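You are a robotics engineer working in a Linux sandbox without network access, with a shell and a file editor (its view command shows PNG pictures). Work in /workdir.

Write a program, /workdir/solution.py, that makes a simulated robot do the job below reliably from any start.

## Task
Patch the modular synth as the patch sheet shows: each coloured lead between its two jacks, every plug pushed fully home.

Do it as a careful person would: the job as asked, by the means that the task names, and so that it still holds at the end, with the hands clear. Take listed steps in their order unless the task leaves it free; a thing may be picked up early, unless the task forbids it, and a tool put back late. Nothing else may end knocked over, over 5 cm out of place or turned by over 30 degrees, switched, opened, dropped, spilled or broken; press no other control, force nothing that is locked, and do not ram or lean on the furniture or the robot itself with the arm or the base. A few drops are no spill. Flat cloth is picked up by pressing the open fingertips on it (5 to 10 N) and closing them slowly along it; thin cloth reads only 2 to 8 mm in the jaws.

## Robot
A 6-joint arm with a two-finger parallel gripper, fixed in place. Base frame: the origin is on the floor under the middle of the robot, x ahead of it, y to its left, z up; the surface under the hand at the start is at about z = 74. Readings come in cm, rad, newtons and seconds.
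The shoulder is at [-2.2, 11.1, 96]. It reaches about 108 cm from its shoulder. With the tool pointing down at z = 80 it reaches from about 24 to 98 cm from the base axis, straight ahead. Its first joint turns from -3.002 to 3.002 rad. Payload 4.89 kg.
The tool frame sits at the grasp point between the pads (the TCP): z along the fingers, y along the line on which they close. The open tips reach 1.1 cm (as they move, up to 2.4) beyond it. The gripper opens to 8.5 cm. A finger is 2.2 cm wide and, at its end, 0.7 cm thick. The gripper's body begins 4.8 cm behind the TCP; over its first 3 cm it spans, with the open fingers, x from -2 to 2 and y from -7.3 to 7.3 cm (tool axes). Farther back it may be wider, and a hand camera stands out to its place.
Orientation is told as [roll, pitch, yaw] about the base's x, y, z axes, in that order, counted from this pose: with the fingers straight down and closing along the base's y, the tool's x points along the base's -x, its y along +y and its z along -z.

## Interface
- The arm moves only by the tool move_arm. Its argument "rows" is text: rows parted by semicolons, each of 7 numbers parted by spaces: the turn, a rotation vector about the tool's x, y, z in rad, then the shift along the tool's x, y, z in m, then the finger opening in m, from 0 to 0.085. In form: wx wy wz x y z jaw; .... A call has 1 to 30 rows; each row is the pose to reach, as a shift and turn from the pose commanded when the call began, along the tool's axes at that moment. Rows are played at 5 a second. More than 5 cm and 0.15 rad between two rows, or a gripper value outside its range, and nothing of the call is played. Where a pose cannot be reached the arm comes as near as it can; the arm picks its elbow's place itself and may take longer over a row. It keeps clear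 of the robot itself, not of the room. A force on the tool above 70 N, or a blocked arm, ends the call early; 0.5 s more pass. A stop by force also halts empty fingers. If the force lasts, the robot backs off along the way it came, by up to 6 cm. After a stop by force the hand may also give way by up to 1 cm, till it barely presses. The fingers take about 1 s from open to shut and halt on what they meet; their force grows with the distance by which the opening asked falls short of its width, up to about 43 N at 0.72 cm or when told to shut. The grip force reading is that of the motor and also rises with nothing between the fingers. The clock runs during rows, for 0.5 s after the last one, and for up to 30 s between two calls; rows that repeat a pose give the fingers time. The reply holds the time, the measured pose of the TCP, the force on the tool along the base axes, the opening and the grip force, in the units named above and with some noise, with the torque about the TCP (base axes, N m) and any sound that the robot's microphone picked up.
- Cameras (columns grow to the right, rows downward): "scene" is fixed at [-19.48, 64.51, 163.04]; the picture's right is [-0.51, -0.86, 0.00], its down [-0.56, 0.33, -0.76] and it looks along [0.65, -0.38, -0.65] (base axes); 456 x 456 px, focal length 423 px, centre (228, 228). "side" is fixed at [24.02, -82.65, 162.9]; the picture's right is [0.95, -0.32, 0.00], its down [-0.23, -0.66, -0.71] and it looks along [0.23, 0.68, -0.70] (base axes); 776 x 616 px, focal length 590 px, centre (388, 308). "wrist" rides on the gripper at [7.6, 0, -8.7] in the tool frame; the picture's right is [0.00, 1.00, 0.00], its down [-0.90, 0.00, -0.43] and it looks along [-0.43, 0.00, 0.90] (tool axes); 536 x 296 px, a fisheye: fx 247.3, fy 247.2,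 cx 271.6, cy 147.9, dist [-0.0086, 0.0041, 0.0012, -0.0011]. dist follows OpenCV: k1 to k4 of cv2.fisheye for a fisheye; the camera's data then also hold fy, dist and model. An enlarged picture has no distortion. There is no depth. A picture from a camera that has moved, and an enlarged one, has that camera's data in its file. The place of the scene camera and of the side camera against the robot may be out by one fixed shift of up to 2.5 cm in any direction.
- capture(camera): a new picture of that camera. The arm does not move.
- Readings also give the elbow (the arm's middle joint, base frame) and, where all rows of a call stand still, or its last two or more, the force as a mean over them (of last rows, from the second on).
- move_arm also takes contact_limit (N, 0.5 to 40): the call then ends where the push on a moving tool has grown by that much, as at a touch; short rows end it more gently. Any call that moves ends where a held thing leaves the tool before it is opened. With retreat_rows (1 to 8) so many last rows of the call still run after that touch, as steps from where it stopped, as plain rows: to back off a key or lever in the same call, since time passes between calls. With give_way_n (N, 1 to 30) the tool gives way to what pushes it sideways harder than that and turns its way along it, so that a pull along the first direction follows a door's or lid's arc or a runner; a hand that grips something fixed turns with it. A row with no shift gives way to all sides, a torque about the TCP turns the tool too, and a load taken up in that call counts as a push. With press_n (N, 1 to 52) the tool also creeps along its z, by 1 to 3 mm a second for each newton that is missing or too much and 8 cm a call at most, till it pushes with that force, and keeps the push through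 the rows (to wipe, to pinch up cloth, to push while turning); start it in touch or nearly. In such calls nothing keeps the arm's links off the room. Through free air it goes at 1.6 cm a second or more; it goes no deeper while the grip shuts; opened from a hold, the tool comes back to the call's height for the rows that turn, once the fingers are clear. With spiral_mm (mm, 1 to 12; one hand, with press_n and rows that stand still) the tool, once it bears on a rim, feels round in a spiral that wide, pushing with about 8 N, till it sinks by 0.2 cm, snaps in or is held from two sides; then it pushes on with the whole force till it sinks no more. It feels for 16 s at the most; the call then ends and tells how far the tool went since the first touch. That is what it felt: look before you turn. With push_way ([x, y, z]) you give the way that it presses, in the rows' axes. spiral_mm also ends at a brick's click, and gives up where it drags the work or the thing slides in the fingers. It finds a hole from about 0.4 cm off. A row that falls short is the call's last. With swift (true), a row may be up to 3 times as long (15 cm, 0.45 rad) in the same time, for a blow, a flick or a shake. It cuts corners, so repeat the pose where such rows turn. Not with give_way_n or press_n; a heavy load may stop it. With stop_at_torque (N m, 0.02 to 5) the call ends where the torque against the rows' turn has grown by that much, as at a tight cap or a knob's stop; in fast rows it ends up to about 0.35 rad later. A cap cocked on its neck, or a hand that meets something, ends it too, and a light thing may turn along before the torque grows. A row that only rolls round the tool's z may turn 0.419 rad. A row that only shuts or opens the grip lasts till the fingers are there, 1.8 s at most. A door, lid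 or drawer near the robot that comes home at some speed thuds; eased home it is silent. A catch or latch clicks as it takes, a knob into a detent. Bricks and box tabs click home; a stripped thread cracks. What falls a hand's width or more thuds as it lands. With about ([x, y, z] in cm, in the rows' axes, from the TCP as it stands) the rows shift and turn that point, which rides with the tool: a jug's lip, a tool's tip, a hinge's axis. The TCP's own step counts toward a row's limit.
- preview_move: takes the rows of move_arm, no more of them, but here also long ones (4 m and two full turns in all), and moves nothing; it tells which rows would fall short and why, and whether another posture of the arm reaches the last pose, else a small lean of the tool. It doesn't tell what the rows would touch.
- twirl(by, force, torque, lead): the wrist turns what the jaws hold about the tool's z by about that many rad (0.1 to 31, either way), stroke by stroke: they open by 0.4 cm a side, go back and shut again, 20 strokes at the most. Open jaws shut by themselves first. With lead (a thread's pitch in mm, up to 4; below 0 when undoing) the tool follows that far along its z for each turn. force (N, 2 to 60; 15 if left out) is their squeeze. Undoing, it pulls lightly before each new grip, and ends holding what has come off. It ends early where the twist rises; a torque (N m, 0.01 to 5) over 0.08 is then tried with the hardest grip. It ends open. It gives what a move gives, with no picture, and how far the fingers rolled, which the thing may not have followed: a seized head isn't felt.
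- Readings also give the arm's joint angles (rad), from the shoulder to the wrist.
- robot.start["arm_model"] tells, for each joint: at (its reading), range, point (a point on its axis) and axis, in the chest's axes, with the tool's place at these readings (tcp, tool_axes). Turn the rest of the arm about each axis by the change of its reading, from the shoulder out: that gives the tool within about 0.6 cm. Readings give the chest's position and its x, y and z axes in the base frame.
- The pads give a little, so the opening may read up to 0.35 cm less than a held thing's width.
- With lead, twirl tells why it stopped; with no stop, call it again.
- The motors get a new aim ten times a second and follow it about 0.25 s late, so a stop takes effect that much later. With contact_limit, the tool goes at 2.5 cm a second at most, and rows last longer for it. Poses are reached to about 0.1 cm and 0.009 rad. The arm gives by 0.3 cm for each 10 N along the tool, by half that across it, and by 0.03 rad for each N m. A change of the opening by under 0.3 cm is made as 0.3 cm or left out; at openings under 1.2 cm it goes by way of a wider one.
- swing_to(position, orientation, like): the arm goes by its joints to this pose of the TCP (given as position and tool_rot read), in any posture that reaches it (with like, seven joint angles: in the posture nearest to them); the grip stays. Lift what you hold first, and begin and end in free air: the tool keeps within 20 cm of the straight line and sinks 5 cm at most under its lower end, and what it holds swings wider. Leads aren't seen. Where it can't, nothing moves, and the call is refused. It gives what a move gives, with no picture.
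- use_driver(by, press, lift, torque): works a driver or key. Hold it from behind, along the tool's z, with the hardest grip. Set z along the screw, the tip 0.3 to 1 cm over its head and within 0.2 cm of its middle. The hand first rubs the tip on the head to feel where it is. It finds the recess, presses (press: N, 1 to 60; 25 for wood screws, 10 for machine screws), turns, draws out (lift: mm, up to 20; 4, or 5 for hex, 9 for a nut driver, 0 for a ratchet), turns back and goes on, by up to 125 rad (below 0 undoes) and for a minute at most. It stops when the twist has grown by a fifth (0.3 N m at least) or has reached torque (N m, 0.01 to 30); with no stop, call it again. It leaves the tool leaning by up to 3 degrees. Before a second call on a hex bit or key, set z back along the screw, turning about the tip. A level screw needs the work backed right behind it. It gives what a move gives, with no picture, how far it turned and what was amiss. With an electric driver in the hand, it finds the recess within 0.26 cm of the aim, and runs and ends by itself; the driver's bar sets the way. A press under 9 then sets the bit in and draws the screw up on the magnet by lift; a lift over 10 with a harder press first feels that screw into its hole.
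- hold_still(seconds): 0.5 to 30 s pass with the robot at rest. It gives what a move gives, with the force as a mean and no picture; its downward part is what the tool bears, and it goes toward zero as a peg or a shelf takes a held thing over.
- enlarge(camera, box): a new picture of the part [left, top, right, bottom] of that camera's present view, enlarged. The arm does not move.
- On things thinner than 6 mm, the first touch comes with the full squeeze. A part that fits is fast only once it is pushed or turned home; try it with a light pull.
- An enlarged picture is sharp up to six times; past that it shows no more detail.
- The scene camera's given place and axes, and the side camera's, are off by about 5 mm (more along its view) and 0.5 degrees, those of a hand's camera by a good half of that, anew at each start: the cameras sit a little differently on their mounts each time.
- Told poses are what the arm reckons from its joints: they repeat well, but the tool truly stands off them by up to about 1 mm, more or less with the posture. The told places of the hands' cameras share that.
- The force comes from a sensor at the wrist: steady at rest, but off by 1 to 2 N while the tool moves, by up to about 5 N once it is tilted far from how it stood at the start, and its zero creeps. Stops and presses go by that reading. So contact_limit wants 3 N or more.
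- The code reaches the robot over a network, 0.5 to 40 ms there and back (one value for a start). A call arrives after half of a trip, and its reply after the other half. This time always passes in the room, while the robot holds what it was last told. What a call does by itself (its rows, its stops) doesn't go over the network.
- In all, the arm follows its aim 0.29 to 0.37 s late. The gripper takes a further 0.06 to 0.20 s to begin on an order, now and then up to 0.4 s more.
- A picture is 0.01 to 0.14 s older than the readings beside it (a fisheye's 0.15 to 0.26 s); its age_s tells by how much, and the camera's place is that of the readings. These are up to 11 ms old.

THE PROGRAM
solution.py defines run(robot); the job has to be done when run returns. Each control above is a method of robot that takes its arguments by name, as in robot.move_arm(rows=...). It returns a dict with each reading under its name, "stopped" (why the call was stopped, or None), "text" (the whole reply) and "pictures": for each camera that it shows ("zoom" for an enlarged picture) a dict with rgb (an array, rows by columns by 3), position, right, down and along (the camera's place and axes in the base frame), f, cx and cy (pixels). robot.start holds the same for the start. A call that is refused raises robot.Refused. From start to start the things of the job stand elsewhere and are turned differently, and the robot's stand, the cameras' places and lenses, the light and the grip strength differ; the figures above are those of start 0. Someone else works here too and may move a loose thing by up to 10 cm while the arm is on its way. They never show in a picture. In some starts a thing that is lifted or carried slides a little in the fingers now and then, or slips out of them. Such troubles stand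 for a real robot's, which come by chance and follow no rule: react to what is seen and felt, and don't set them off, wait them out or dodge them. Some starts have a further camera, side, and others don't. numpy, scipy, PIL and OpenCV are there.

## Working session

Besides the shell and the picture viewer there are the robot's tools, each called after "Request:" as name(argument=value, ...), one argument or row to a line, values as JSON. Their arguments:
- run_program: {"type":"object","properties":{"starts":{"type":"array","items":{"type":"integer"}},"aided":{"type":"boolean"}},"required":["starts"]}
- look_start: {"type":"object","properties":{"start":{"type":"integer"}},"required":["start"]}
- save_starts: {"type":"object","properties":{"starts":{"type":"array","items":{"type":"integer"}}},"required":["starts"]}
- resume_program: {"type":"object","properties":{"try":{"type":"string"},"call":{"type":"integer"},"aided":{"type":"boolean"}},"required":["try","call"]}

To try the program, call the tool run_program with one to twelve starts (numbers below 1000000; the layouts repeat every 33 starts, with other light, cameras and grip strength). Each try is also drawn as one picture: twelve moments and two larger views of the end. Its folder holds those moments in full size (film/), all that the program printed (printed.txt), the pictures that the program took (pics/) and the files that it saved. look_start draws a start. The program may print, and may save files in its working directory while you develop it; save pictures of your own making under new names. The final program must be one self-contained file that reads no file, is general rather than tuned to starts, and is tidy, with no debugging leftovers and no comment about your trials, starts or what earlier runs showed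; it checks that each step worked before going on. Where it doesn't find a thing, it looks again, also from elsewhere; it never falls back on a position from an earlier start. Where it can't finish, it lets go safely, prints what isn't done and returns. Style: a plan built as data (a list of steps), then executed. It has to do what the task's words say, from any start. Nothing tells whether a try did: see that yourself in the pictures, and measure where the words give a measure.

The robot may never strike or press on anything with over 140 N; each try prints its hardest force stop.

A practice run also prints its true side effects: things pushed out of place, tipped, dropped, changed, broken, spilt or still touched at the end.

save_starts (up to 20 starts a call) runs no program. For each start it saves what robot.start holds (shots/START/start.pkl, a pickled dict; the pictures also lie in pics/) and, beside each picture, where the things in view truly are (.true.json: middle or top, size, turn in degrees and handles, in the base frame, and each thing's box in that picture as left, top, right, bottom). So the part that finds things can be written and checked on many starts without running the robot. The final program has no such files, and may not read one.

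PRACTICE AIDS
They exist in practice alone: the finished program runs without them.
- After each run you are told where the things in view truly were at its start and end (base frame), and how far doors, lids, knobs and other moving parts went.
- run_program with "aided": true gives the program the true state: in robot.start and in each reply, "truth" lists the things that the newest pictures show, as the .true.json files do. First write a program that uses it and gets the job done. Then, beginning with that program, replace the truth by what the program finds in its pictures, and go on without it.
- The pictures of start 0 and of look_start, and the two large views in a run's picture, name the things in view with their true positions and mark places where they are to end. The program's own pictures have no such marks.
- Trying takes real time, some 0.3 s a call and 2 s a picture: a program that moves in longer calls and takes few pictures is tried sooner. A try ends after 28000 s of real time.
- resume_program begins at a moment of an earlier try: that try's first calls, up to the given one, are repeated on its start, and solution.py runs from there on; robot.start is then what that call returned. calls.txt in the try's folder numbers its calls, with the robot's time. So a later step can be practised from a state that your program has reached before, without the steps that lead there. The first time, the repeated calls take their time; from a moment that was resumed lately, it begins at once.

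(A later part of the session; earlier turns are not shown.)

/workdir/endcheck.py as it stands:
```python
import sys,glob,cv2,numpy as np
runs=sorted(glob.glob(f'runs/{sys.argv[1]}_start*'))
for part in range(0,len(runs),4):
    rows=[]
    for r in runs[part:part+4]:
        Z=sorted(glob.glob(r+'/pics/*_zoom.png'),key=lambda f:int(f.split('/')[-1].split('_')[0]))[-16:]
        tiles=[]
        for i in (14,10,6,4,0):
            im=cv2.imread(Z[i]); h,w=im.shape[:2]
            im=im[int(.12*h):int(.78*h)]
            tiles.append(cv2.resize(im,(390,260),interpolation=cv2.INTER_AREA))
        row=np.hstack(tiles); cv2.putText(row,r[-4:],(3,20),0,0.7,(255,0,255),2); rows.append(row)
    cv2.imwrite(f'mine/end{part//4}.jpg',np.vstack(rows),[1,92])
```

Request:
run_program(
  starts=[660018,660019,660021,660023,660024,660026,660028,660031,660032,660007,660010,660017],
)

```text
start 660018: the program ran to its end; ended at 1582 s after 710 calls; force stops 0; side effects: none; picture: runs/042_start660018/film.png
truly, at the start (base frame, cm): blue synth lead middle [18.7, 83.7, 74.2]; blue synth plug middle [19.5, 94.1, 74.5], turned 118.0 degrees; blue synth plug middle [23.6, 93.0, 74.5], turned 74.0 degrees; yellow synth lead middle [78.2, 11.0, 75.1]; yellow synth plug middle [84.0, 19.8, 75.4], turned 1.0 degrees; yellow synth plug middle [86.9, 16.8, 75.4], turned -32.0 degrees; green synth lead middle [22.2, 66.9, 75.1]; green synth plug middle [28.1, 75.6, 75.4], turned 126.0 degrees; green synth plug middle [31.1, 72.7, 75.4], turned -13.0 degrees; red synth lead middle [42.3, 26.7, 75.1]; red synth plug middle [33.5, 32.6, 75.4], turned -153.0 degrees; red synth plug middle [36.5, 35.5, 75.4], turned -148.0 degrees; orange synth lead middle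 [81.4, -8.4, 74.2]; orange synth plug middle [90.3, -2.9, 74.5], turned -28.0 degrees; orange synth plug middle [91.7, -6.8, 74.5], turned -58.0 degrees; purple synth lead middle [20.0, 49.1, 75.1]
truly, at the end (base frame, cm): blue synth lead middle [31.2, 42.1, 82.3]; blue synth plug middle [40.2, 45.7, 84.7], turned -46.0 degrees; blue synth plug middle [34.6, 51.3, 84.7], turned 134.0 degrees; yellow synth lead middle [41.0, 37.0, 83.9]; yellow synth plug middle [36.5, 49.4, 84.7], turned 135.0 degrees; yellow synth plug middle [53.3, 32.6, 84.7], turned 135.0 degrees; green synth lead middle [38.5, 36.3, 82.3]; green synth plug middle [49.6, 36.3, 84.7], turned -44.0 degrees; green synth plug middle [38.3, 47.5, 84.7], turned 119.0 degrees; red synth lead middle [40.4, 33.8, 80.6]; red synth plug middle [44.0, 41.9, 84.7], turned 133.0 degrees; red synth plug middle [47.7, 38.2, 84.7], turned 135.0 degrees; orange synth lead middle [47.7, 25.4, 82.6]; orange synth plug middle [57.1, 28.9, 84.7], turned 133.0 degrees; orange synth plug middle [51.5, 34.5, 84.7], turned 135.0 degrees; purple synth lead middle [50.7, 23.0, 81.1]
All plugs are home.

start 660019: the program ran to its end; ended at 1522 s after 681 calls; force stops 0; side effects: none; picture: runs/042_start660019/film.png
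truly, at the start (base frame, cm): blue synth lead middle [9.8, 89.7, 74.2]; blue synth plug middle [19.0, 94.8, 74.5], turned 61.0 degrees; blue synth plug middle [20.3, 90.8, 74.5], turned 18.0 degrees; yellow synth lead middle [74.7, 14.5, 75.1]; yellow synth plug middle [80.4, 23.3, 75.4], turned 1.0 degrees; yellow synth plug middle [83.4, 20.3, 75.4], turned -32.0 degrees; green synth lead middle [18.7, 70.4, 75.1]; green synth plug middle [24.6, 79.2, 75.4], turned 126.0 degrees; green synth plug middle [27.5, 76.2, 75.4], turned -13.0 degrees; red synth lead middle [38.7, 30.3, 75.1]; red synth plug middle [30.0, 36.1, 75.4], turned -153.0 degrees; red synth plug middle [32.9, 39.1, 75.4], turned -148.0 degrees; orange synth lead middle [74.8, -1.2, 74.2]; orange synth plug middle [82.4, 6.0, 74.5], turned -17.0 degrees; orange synth plug middle [84.6, 2.4, 74.5], turned -46.0 degrees; purple synth lead middle [16.4, 52.6, 75.1]
truly, at the end (base frame, cm): blue synth lead middle [27.6, 45.5, 82.3]; blue synth plug middle [36.6, 49.2, 84.7], turned -45.0 degrees; blue synth plug middle [31.0, 54.8, 84.7], turned -40.0 degrees; yellow synth lead middle [37.0, 40.1, 83.9]; yellow synth plug middle [32.8, 52.9, 84.7], turned -38.0 degrees; yellow synth plug middle [49.7, 36.1, 84.7], turned 134.0 degrees; green synth lead middle [34.6, 39.6, 82.8]; green synth plug middle [45.9, 39.8, 84.7], turned -45.0 degrees; green synth plug middle [34.7, 51.0, 84.7], turned -42.0 degrees; red synth lead middle [36.7, 37.2, 80.8]; red synth plug middle [40.3, 45.4, 84.7], turned 133.0 degrees; red synth plug middle [44.0, 41.7, 84.7], turned 135.0 degrees; orange synth lead middle [44.2, 28.7, 82.5]; orange synth plug middle [53.4, 32.3, 84.7], turned -43.0 degrees; orange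 synth plug middle [47.8, 37.9, 84.7], turned 135.0 degrees; purple synth lead middle [47.2, 26.4, 81.1]
All plugs are home.

start 660021: the program ran to its end; ended at 1527 s after 678 calls; force stops 0; side effects: none; picture: runs/042_start660021/film.png
truly, at the start (base frame, cm): blue synth lead middle [22.4, 80.7, 74.2]; blue synth plug middle [22.5, 91.1, 74.5], turned 122.0 degrees; blue synth plug middle [26.6, 90.3, 74.5], turned 78.0 degrees; yellow synth lead middle [85.3, 11.0, 75.1]; yellow synth plug middle [91.0, 19.8, 75.4], turned 1.0 degrees; yellow synth plug middle [94.0, 16.8, 75.4], turned -32.0 degrees; green synth lead middle [29.3, 66.9, 75.1]; green synth plug middle [35.2, 75.6, 75.4], turned 126.0 degrees; green synth plug middle [38.1, 72.7, 75.4], turned -13.0 degrees; red synth lead middle [49.3, 26.7, 75.1]; red synth plug middle [40.6, 32.6, 75.4], turned -153.0 degrees; red synth plug middle [43.5, 35.5, 75.4], turned -148.0 degrees; orange synth lead middle [83.5, -10.2, 74.2]; orange synth plug middle [88.3, -0.8, 74.5], turned 3.0 degrees; orange synth plug middle [91.5, -3.5, 74.5], turned -27.0 degrees; purple synth lead middle [27.0, 49.1, 75.1]
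truly, at the end (base frame, cm): blue synth lead middle [38.1, 41.9, 82.3]; blue synth plug middle [47.2, 45.6, 84.7], turned -45.0 degrees; blue synth plug middle [41.5, 51.2, 84.7], turned 131.0 degrees; yellow synth lead middle [48.0, 37.0, 83.8]; yellow synth plug middle [43.4, 49.3, 84.7], turned 133.0 degrees; yellow synth plug middle [60.3, 32.6, 84.7], turned 135.0 degrees; green synth lead middle [45.4, 36.1, 82.8]; green synth plug middle [56.6, 36.3, 84.7], turned -45.0 degrees; green synth plug middle [45.3, 47.4, 84.7], turned 140.0 degrees; red synth lead middle [47.5, 33.6, 80.6]; red synth plug middle [51.0, 41.8, 84.7], turned 132.0 degrees; red synth plug middle [54.7, 38.1, 84.7], turned 136.0 degrees; orange synth lead middle [54.8, 25.1, 82.8]; orange synth plug middle [64.1, 28.8, 84.7], turned 132.0 degrees; orange synth plug middle [58.5, 34.4, 84.7], turned 136.0 degrees; purple synth lead middle [57.7, 23.6, 80.6]
All plugs are home.

start 660023: the program ran to its end; ended at 1494 s after 691 calls; force stops 0; side effects: none; picture: runs/042_start660023/film.png
truly, at the start (base frame, cm): blue synth lead middle [-2.4, 71.4, 74.2]; blue synth plug middle [7.5, 75.0, 74.5], turned -76.0 degrees; blue synth plug middle [8.1, 70.8, 74.5], turned -77.0 degrees; yellow synth lead middle [81.7, 7.5, 75.1]; yellow synth plug middle [87.5, 16.2, 75.4], turned 1.0 degrees; yellow synth plug middle [90.5, 13.3, 75.4], turned -32.0 degrees; green synth lead middle [25.8, 63.3, 75.1]; green synth plug middle [31.6, 72.1, 75.4], turned 126.0 degrees; green synth plug middle [34.6, 69.1, 75.4], turned -13.0 degrees; red synth lead middle [45.8, 23.2, 75.1]; red synth plug middle [37.0, 29.0, 75.4], turned -153.0 degrees; red synth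 plug middle [40.0, 32.0, 75.4], turned -148.0 degrees; orange synth lead middle [93.1, -4.7, 74.2]; orange synth plug middle [101.9, 1.0, 74.5], turned -27.0 degrees; orange synth plug middle [103.5, -2.9, 74.5], turned -57.0 degrees; purple synth lead middle [23.5, 45.5, 75.1]
truly, at the end (base frame, cm): blue synth lead middle [34.7, 38.2, 82.5]; blue synth plug middle [43.7, 42.1, 84.7], turned -45.0 degrees; blue synth plug middle [38.1, 47.6, 84.7], turned -41.0 degrees; yellow synth lead middle [44.6, 33.3, 83.8]; yellow synth plug middle [40.0, 45.7, 84.7], turned 133.0 degrees; yellow synth plug middle [56.9, 29.1, 84.7], turned -46.0 degrees; green synth lead middle [42.0, 32.5, 82.8]; green synth plug middle [53.1, 32.8, 84.7], turned -45.0 degrees; green synth plug middle [41.8, 43.9, 84.7], turned -44.0 degrees; red synth lead middle [44.1, 30.1, 80.5]; red synth plug middle [47.5, 38.3, 84.7], turned 130.0 degrees; red synth plug middle [51.2, 34.6, 84.7], turned 136.0 degrees; orange synth lead middle [51.5, 21.6, 82.6]; orange synth plug middle [60.7, 25.3, 84.7], turned 134.0 degrees; orange synth plug middle [55.0, 30.9, 84.7], turned 135.0 degrees; purple synth lead middle [54.4, 20.1, 80.6]
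All plugs are home.

start 660024: the program ran to its end; ended at 1495 s after 683 calls; force stops 0; side effects: none; picture: runs/042_start660024/film.png
truly, at the start (base frame, cm): blue synth lead middle [14.9, 91.5, 74.2]; blue synth plug middle [23.1, 98.2, 74.5], turned 71.0 degrees; blue synth plug middle [25.0, 94.4, 74.5], turned 28.0 degrees; yellow synth lead middle [85.1, 17.8, 75.1]; yellow synth plug middle [93.8, 23.5, 75.4], turned -30.0 degrees; green synth lead middle [29.4, 73.9, 75.1]; green synth plug middle [35.3, 82.6, 75.4], turned 126.0 degrees; green synth plug middle [38.2, 79.6, 75.4], turned -12.0 degrees; red synth lead middle [49.2, 33.7, 75.1]; red synth plug middle [40.5, 39.5, 75.4], turned -154.0 degrees; red synth plug middle [43.4, 42.5, 75.4], turned -149.0 degrees; orange synth lead middle [89.7, 6.8, 74.2]; orange synth plug middle [99.0, 11.6, 74.5], turned -33.0 degrees; orange synth plug middle [100.2, 7.5, 74.5], turned -62.0 degrees; purple synth lead middle [27.0, 56.1, 75.1]; purple synth plug middle [18.3, 61.9, 75.4], turned 99.0 degrees
truly, at the end (base frame, cm): blue synth lead middle [38.3, 48.9, 82.1]; blue synth plug middle [47.3, 52.5, 84.7], turned -45.0 degrees; blue synth plug middle [41.6, 58.1, 84.7], turned -43.0 degrees; yellow synth lead middle [48.1, 43.8, 83.7]; yellow synth plug middle [43.5, 56.2, 84.7], turned 134.0 degrees; yellow synth plug middle [60.4, 39.4, 84.7], turned 135.0 degrees; green synth lead middle [45.5, 43.0, 82.7]; green synth plug middle [56.6, 43.2, 84.7], turned -46.0 degrees; green synth plug middle [45.4, 54.4, 84.7], turned -44.0 degrees; red synth lead middle [47.5, 40.6, 80.5]; red synth plug middle [51.0, 48.7, 84.7], turned 132.0 degrees; red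 synth plug middle [54.8, 45.0, 84.7], turned 135.0 degrees; orange synth lead middle [55.0, 32.1, 82.5]; orange synth plug middle [64.1, 35.7, 84.7], turned -43.0 degrees; orange synth plug middle [58.5, 41.3, 84.7], turned 135.0 degrees; purple synth lead middle [57.8, 29.8, 81.1]
All plugs are home.

start 660026: the program ran to its end; ended at 1472 s after 684 calls; force stops 0; side effects: none; picture: runs/042_start660026/film.png
truly, at the start (base frame, cm): blue synth lead middle [2.0, 87.2, 74.2]; blue synth plug middle [10.6, 93.2, 74.5], turned 67.0 degrees; blue synth plug middle [12.2, 89.3, 74.5], turned 23.0 degrees; yellow synth lead middle [81.7, 28.7, 75.1]; yellow synth plug middle [87.5, 37.4, 75.4], turned 10.0 degrees; yellow synth plug middle [90.5, 34.5, 75.4], turned -29.0 degrees; green synth lead middle [25.8, 84.5, 75.1]; green synth plug middle [31.6, 93.3, 75.4], turned 126.0 degrees; green synth plug middle [34.6, 90.3, 75.4], turned -13.0 degrees; red synth lead middle [45.8, 44.4, 75.1]; red synth plug middle [37.0, 50.2, 75.4], turned -154.0 degrees; red synth plug middle [40.0, 53.2, 75.4], turned -149.0 degrees; orange synth lead middle [85.9, 22.2, 74.2]; orange synth plug middle [94.5, 28.3, 74.5], turned -34.0 degrees; orange synth plug middle [96.1, 24.4, 74.5], turned -58.0 degrees; purple synth lead middle [23.5, 66.7, 75.1]
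truly, at the end (base frame, cm): blue synth lead middle [34.5, 59.5, 82.5]; blue synth plug middle [43.6, 63.3, 84.7], turned -45.0 degrees; blue synth plug middle [38.0, 68.9, 84.7], turned 93.0 degrees; yellow synth lead middle [43.6, 53.8, 83.4]; yellow synth plug middle [56.7, 50.2, 84.7], turned -45.0 degrees; yellow synth plug middle [39.8, 67.0, 84.7], turned 134.0 degrees; green synth lead middle [41.9, 53.8, 82.3]; green synth plug middle [52.9, 53.9, 84.7], turned -45.0 degrees; green synth plug middle [41.7, 65.1, 84.7], turned -37.0 degrees; red synth lead middle [43.9, 51.3, 80.7]; red synth plug middle [47.3, 59.5, 84.7], turned 129.0 degrees; red synth plug middle [51.1, 55.8, 84.7], turned 135.0 degrees; orange synth lead middle [51.1, 43.0, 82.3]; orange synth plug middle [60.4, 46.4, 84.7], turned 132.0 degrees; orange synth plug middle [54.8, 52.0, 84.7], turned 135.0 degrees; purple synth lead middle [54.1, 40.5, 81.1]
All plugs are home.

start 660028: the program ran to its end; ended at 1574 s after 717 calls; force stops 0; side effects: none; picture: runs/042_start660028/film.png
truly, at the start (base frame, cm): blue synth lead middle [1.5, 88.0, 74.2]; blue synth plug middle [1.3, 98.5, 74.5], turned 123.0 degrees; blue synth plug middle [5.4, 97.7, 74.5], turned 80.0 degrees; yellow synth lead middle [71.1, 25.1, 75.1]; yellow synth plug middle [76.9, 33.9, 75.4], turned 1.0 degrees; yellow synth plug middle [79.9, 30.9, 75.4], turned -32.0 degrees; green synth lead middle [15.2, 81.0, 75.1]; green synth plug middle [21.0, 89.8, 75.4], turned 126.0 degrees; green synth plug middle [24.0, 86.8, 75.4], turned -13.0 degrees; red synth lead middle [35.2, 40.9, 75.1]; red synth plug middle [26.4, 46.7, 75.4], turned -153.0 degrees; red synth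 plug middle [29.4, 49.7, 75.4], turned -148.0 degrees; orange synth lead middle [88.2, 6.4, 74.2]; orange synth plug middle [90.8, 16.6, 74.5], turned 14.0 degrees; orange synth plug middle [94.6, 14.8, 74.5], turned -8.0 degrees; purple synth lead middle [12.9, 63.2, 75.1]
truly, at the end (base frame, cm): blue synth lead middle [24.7, 56.6, 81.4]; blue synth plug middle [27.4, 65.5, 84.7], turned 133.0 degrees; blue synth plug middle [33.0, 59.9, 84.7], turned 135.0 degrees; yellow synth lead middle [33.6, 50.9, 84.1]; yellow synth plug middle [29.3, 63.6, 84.7], turned -40.0 degrees; yellow synth plug middle [46.1, 46.7, 84.7], turned 134.0 degrees; green synth lead middle [31.0, 50.3, 83.0]; green synth plug middle [42.4, 50.5, 84.7], turned -46.0 degrees; green synth plug middle [31.2, 61.8, 84.7], turned -43.0 degrees; red synth lead middle [33.0, 47.8, 80.9]; red synth plug middle [36.8, 56.1, 84.7], turned 133.0 degrees; red synth plug middle [40.5, 52.4, 84.7], turned 135.0 degrees; orange synth lead middle [40.6, 39.5, 82.4]; orange synth plug middle [49.8, 43.0, 84.7], turned 131.0 degrees; orange synth plug middle [44.3, 48.6, 84.7], turned 135.0 degrees; purple synth lead middle [43.6, 37.0, 81.0]
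All plugs are home.

start 660031: the program ran to its end; ended at 1466 s after 682 calls; force stops 0; side effects: none; picture: runs/042_start660031/film.png
truly, at the start (base frame, cm): blue synth lead middle [15.0, 85.3, 74.2]; blue synth plug middle [23.9, 90.8, 74.5], turned 64.0 degrees; blue synth plug middle [25.4, 86.9, 74.5], turned 20.0 degrees; yellow synth lead middle [86.3, 18.5, 75.1]; yellow synth plug middle [95.2, 24.1, 75.4], turned -33.0 degrees; green synth lead middle [31.5, 75.5, 75.1]; green synth plug middle [37.5, 84.1, 75.4], turned 125.0 degrees; green synth plug middle [40.4, 81.1, 75.4], turned -14.0 degrees; red synth lead middle [50.7, 35.0, 75.1]; red synth plug middle [42.0, 41.0, 75.4], turned -154.0 degrees; red synth plug middle [45.1, 43.9, 75.4], turned -149.0 degrees; orange synth lead middle [95.0, 4.3, 74.2]; orange synth plug middle [103.2, 10.8, 74.5], turned -22.0 degrees; orange synth plug middle [105.1, 7.1, 74.5], turned -51.0 degrees; purple synth lead middle [28.9, 57.7, 75.1]; purple synth plug middle [20.2, 63.7, 75.4], turned 100.0 degrees
truly, at the end (base frame, cm): blue synth lead middle [39.8, 50.3, 82.6]; blue synth plug middle [49.0, 53.9, 84.7], turned -46.0 degrees; blue synth plug middle [43.5, 59.6, 84.7], turned 129.0 degrees; yellow synth lead middle [49.7, 45.1, 83.8]; yellow synth plug middle [45.4, 57.7, 84.7], turned 131.0 degrees; yellow synth plug middle [61.9, 40.6, 84.7], turned -48.0 degrees; green synth lead middle [47.0, 44.4, 82.9]; green synth plug middle [58.2, 44.4, 84.7], turned -47.0 degrees; green synth plug middle [47.2, 55.8, 84.7], turned -45.0 degrees; red synth lead middle [49.2, 41.9, 80.5]; red synth plug middle [52.7, 50.1, 84.7], turned 129.0 degrees; red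 synth plug middle [56.4, 46.3, 84.7], turned 134.0 degrees; orange synth lead middle [57.3, 32.5, 82.2]; orange synth plug middle [60.1, 42.4, 84.7], turned -46.0 degrees; orange synth plug middle [65.6, 36.7, 84.7], turned -45.0 degrees; purple synth lead middle [59.4, 31.0, 80.9]
All plugs are home.

start 660032: the program ran to its end; ended at 1556 s after 702 calls; force stops 0; side effects: none; picture: runs/042_start660032/film.png
truly, at the start (base frame, cm): blue synth lead middle [10.6, 87.4, 74.2]; blue synth plug middle [16.8, 95.8, 74.5], turned 86.0 degrees; blue synth plug middle [19.6, 92.7, 74.5], turned 43.0 degrees; yellow synth lead middle [85.3, 18.1, 75.1]; yellow synth plug middle [91.0, 26.8, 75.4], turned 1.0 degrees; yellow synth plug middle [94.0, 23.9, 75.4], turned -32.0 degrees; green synth lead middle [29.3, 73.9, 75.1]; green synth plug middle [35.2, 82.7, 75.4], turned 126.0 degrees; green synth plug middle [38.1, 79.7, 75.4], turned -13.0 degrees; red synth lead middle [49.3, 33.8, 75.1]; red synth plug middle [40.6, 39.6, 75.4], turned -153.0 degrees; red synth plug middle [43.5, 42.6, 75.4], turned -148.0 degrees; orange synth lead middle [85.5, -0.4, 74.2]; orange synth plug middle [90.9, 8.6, 74.5], turned -1.0 degrees; orange synth plug middle [94.0, 5.8, 74.5], turned -30.0 degrees; purple synth lead middle [27.0, 56.1, 75.1]
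truly, at the end (base frame, cm): blue synth lead middle [38.2, 49.2, 82.3]; blue synth plug middle [47.3, 52.9, 84.7], turned -44.0 degrees; blue synth plug middle [41.7, 58.5, 84.7], turned 134.0 degrees; yellow synth lead middle [48.1, 44.1, 83.7]; yellow synth plug middle [43.6, 56.6, 84.7], turned 134.0 degrees; yellow synth plug middle [60.4, 39.8, 84.7], turned 137.0 degrees; green synth lead middle [45.5, 43.4, 82.7]; green synth plug middle [56.7, 43.5, 84.7], turned -46.0 degrees; green synth plug middle [45.5, 54.7, 84.7], turned -44.0 degrees; red synth lead middle [47.6, 40.9, 80.5]; red synth plug middle [51.1, 49.1, 84.7], turned 130.0 degrees; red synth plug middle [54.8, 45.4, 84.7], turned 135.0 degrees; orange synth lead middle [54.8, 32.5, 82.5]; orange synth plug middle [64.2, 36.0, 84.7], turned 131.0 degrees; orange synth plug middle [58.6, 41.6, 84.7], turned 135.0 degrees; purple synth lead middle [57.9, 30.1, 81.1]
All plugs are home.

start 660007: the program ran to its end; ended at 1557 s after 711 calls; force stops 0; side effects: none; picture: runs/042_start660007/film.png
truly, at the start (base frame, cm): blue synth lead middle [6.2, 80.2, 74.2]; blue synth plug middle [13.0, 88.1, 74.5], turned 81.0 degrees; blue synth plug middle [15.6, 84.8, 74.5], turned 38.0 degrees; yellow synth lead middle [78.2, 18.1, 75.1]; yellow synth plug middle [84.0, 26.8, 75.4], turned 1.0 degrees; yellow synth plug middle [86.9, 23.9, 75.4], turned -32.0 degrees; green synth lead middle [22.3, 73.9, 75.1]; green synth plug middle [28.1, 82.7, 75.4], turned 126.0 degrees; green synth plug middle [31.1, 79.7, 75.4], turned -13.0 degrees; red synth lead middle [42.3, 33.8, 75.1]; red synth plug middle [33.5, 39.6, 75.4], turned -153.0 degrees; red synth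 plug middle [36.5, 42.6, 75.4], turned -148.0 degrees; orange synth lead middle [89.5, 6.1, 74.2]; orange synth plug middle [98.8, 11.0, 74.5], turned -33.0 degrees; orange synth plug middle [100.0, 6.9, 74.5], turned -62.0 degrees; purple synth lead middle [20.0, 56.1, 75.1]
truly, at the end (base frame, cm): blue synth lead middle [31.1, 49.0, 82.5]; blue synth plug middle [40.2, 52.8, 84.7], turned -45.0 degrees; blue synth plug middle [34.6, 58.4, 84.7], turned 133.0 degrees; yellow synth lead middle [41.0, 44.1, 83.8]; yellow synth plug middle [36.5, 56.5, 84.7], turned 134.0 degrees; yellow synth plug middle [53.3, 39.7, 84.7], turned 134.0 degrees; green synth lead middle [38.4, 43.2, 82.8]; green synth plug middle [49.6, 43.4, 84.7], turned -46.0 degrees; green synth plug middle [38.3, 54.6, 84.7], turned 137.0 degrees; red synth lead middle [40.3, 40.9, 80.5]; red synth plug middle [44.0, 49.0, 84.7], turned 131.0 degrees; red synth plug middle [47.7, 45.3, 84.7], turned 135.0 degrees; orange synth lead middle [48.0, 33.0, 81.7]; orange synth plug middle [51.5, 41.5, 84.7], turned -45.0 degrees; orange synth plug middle [57.1, 35.9, 84.7], turned 130.0 degrees; purple synth lead middle [51.0, 30.0, 80.9]
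All plugs are home.

start 660010: the program ran to its end; ended at 1447 s after 675 calls; force stops 0; side effects: none; picture: runs/042_start660010/film.png
truly, at the start (base frame, cm): blue synth lead middle [20.7, 81.2, 74.2]; blue synth plug middle [21.7, 91.7, 74.5], turned 117.0 degrees; blue synth plug middle [25.7, 90.5, 74.5], turned 73.0 degrees; yellow synth lead middle [82.2, 7.3, 75.1]; yellow synth plug middle [88.2, 16.0, 75.4], turned -1.0 degrees; yellow synth plug middle [91.1, 12.9, 75.4], turned -34.0 degrees; green synth lead middle [27.7, 64.5, 75.1]; green synth plug middle [33.7, 73.1, 75.4], turned 125.0 degrees; green synth plug middle [36.6, 70.1, 75.4], turned -15.0 degrees; red synth lead middle [46.7, 23.9, 75.1]; red synth plug middle [38.1, 30.0, 75.4], turned -155.0 degrees; red synth plug middle [41.1, 32.9, 75.4], turned -149.0 degrees; orange synth lead middle [82.7, -7.1, 74.2]; orange synth plug middle [89.3, 1.0, 74.5], turned -9.0 degrees; orange synth plug middle [91.9, -2.2, 74.5], turned -38.0 degrees; purple synth lead middle [25.0, 46.8, 75.1]
truly, at the end (base frame, cm): blue synth lead middle [35.9, 39.3, 82.4]; blue synth plug middle [45.0, 42.8, 84.7], turned -46.0 degrees; blue synth plug middle [39.5, 48.6, 84.7], turned 93.0 degrees; yellow synth lead middle [45.6, 34.1, 83.7]; yellow synth plug middle [41.3, 46.6, 84.7], turned 133.0 degrees; yellow synth plug middle [57.8, 29.5, 84.7], turned 136.0 degrees; green synth lead middle [43.8, 34.2, 82.2]; green synth plug middle [43.2, 44.7, 84.7], turned 125.0 degrees; green synth plug middle [54.2, 33.3, 84.7], turned 133.0 degrees; red synth lead middle [45.1, 30.9, 80.5]; red synth plug middle [48.7, 39.0, 84.7], turned 123.0 degrees; red synth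 plug middle [52.3, 35.2, 84.7], turned 134.0 degrees; orange synth lead middle [52.1, 22.3, 82.6]; orange synth plug middle [61.5, 25.7, 84.7], turned 94.0 degrees; orange synth plug middle [56.0, 31.4, 84.7], turned 134.0 degrees; purple synth lead middle [55.1, 19.8, 81.2]
All plugs are home.

start 660017: the program ran to its end; ended at 1496 s after 687 calls; force stops 0; side effects: none; picture: runs/042_start660017/film.png
truly, at the start (base frame, cm): blue synth lead middle [1.3, 79.4, 74.2]; blue synth plug middle [6.7, 88.4, 74.5], turned 91.0 degrees; blue synth plug middle [9.8, 85.6, 74.5], turned 48.0 degrees; yellow synth lead middle [81.7, 21.6, 75.1]; yellow synth plug middle [90.5, 27.4, 75.4], turned -29.0 degrees; green synth lead middle [25.8, 77.5, 75.1]; green synth plug middle [31.6, 86.2, 75.4], turned 126.0 degrees; green synth plug middle [34.6, 83.3, 75.4], turned -13.0 degrees; red synth lead middle [45.8, 37.3, 75.1]; red synth plug middle [37.0, 43.2, 75.4], turned -154.0 degrees; red synth plug middle [40.0, 46.1, 75.4], turned -149.0 degrees; orange synth lead middle [79.7, 8.3, 74.2]; purple synth lead middle [23.5, 59.7, 75.1]; purple synth plug middle [14.7, 65.4, 75.4], turned 100.0 degrees; purple synth plug middle [17.7, 68.4, 75.4], turned 61.0 degrees; pink synth lead middle [63.9, 19.3, 75.1]
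truly, at the end (base frame, cm): blue synth lead middle [34.5, 52.6, 82.7]; blue synth plug middle [43.7, 56.3, 84.7], turned -45.0 degrees; blue synth plug middle [38.1, 61.9, 84.7], turned 134.0 degrees; yellow synth lead middle [44.4, 47.5, 83.7]; yellow synth plug middle [40.0, 60.0, 84.7], turned 134.0 degrees; yellow synth plug middle [56.8, 43.2, 84.7], turned -48.0 degrees; green synth lead middle [41.9, 46.7, 82.9]; green synth plug middle [53.1, 47.0, 84.7], turned -46.0 degrees; green synth plug middle [41.9, 58.2, 84.7], turned 137.0 degrees; red synth lead middle [44.3, 44.2, 80.5]; red synth plug middle [47.5, 52.5, 84.7], turned -26.0 degrees; red synth plug middle [51.2, 48.8, 84.7], turned 135.0 degrees; orange synth lead middle [51.3, 36.1, 82.4]; orange synth plug middle [60.6, 39.5, 84.7], turned 131.0 degrees; orange synth plug middle [55.0, 45.1, 84.7], turned 136.0 degrees; purple synth lead middle [54.3, 33.6, 81.0]
All plugs are home.
```

```bash
cd /workdir && cmp solution.py final_v2.py && echo same && python3 endcheck.py 042 && ls -la mine/end*.jpg
```

```text
same
-rw-r--r-- 1 agent agent 495030 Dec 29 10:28 mine/end0.jpg
-rw-r--r-- 1 agent agent 496329 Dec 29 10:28 mine/end1.jpg
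-rw-r--r-- 1 agent agent 488729 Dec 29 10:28 mine/end2.jpg
```

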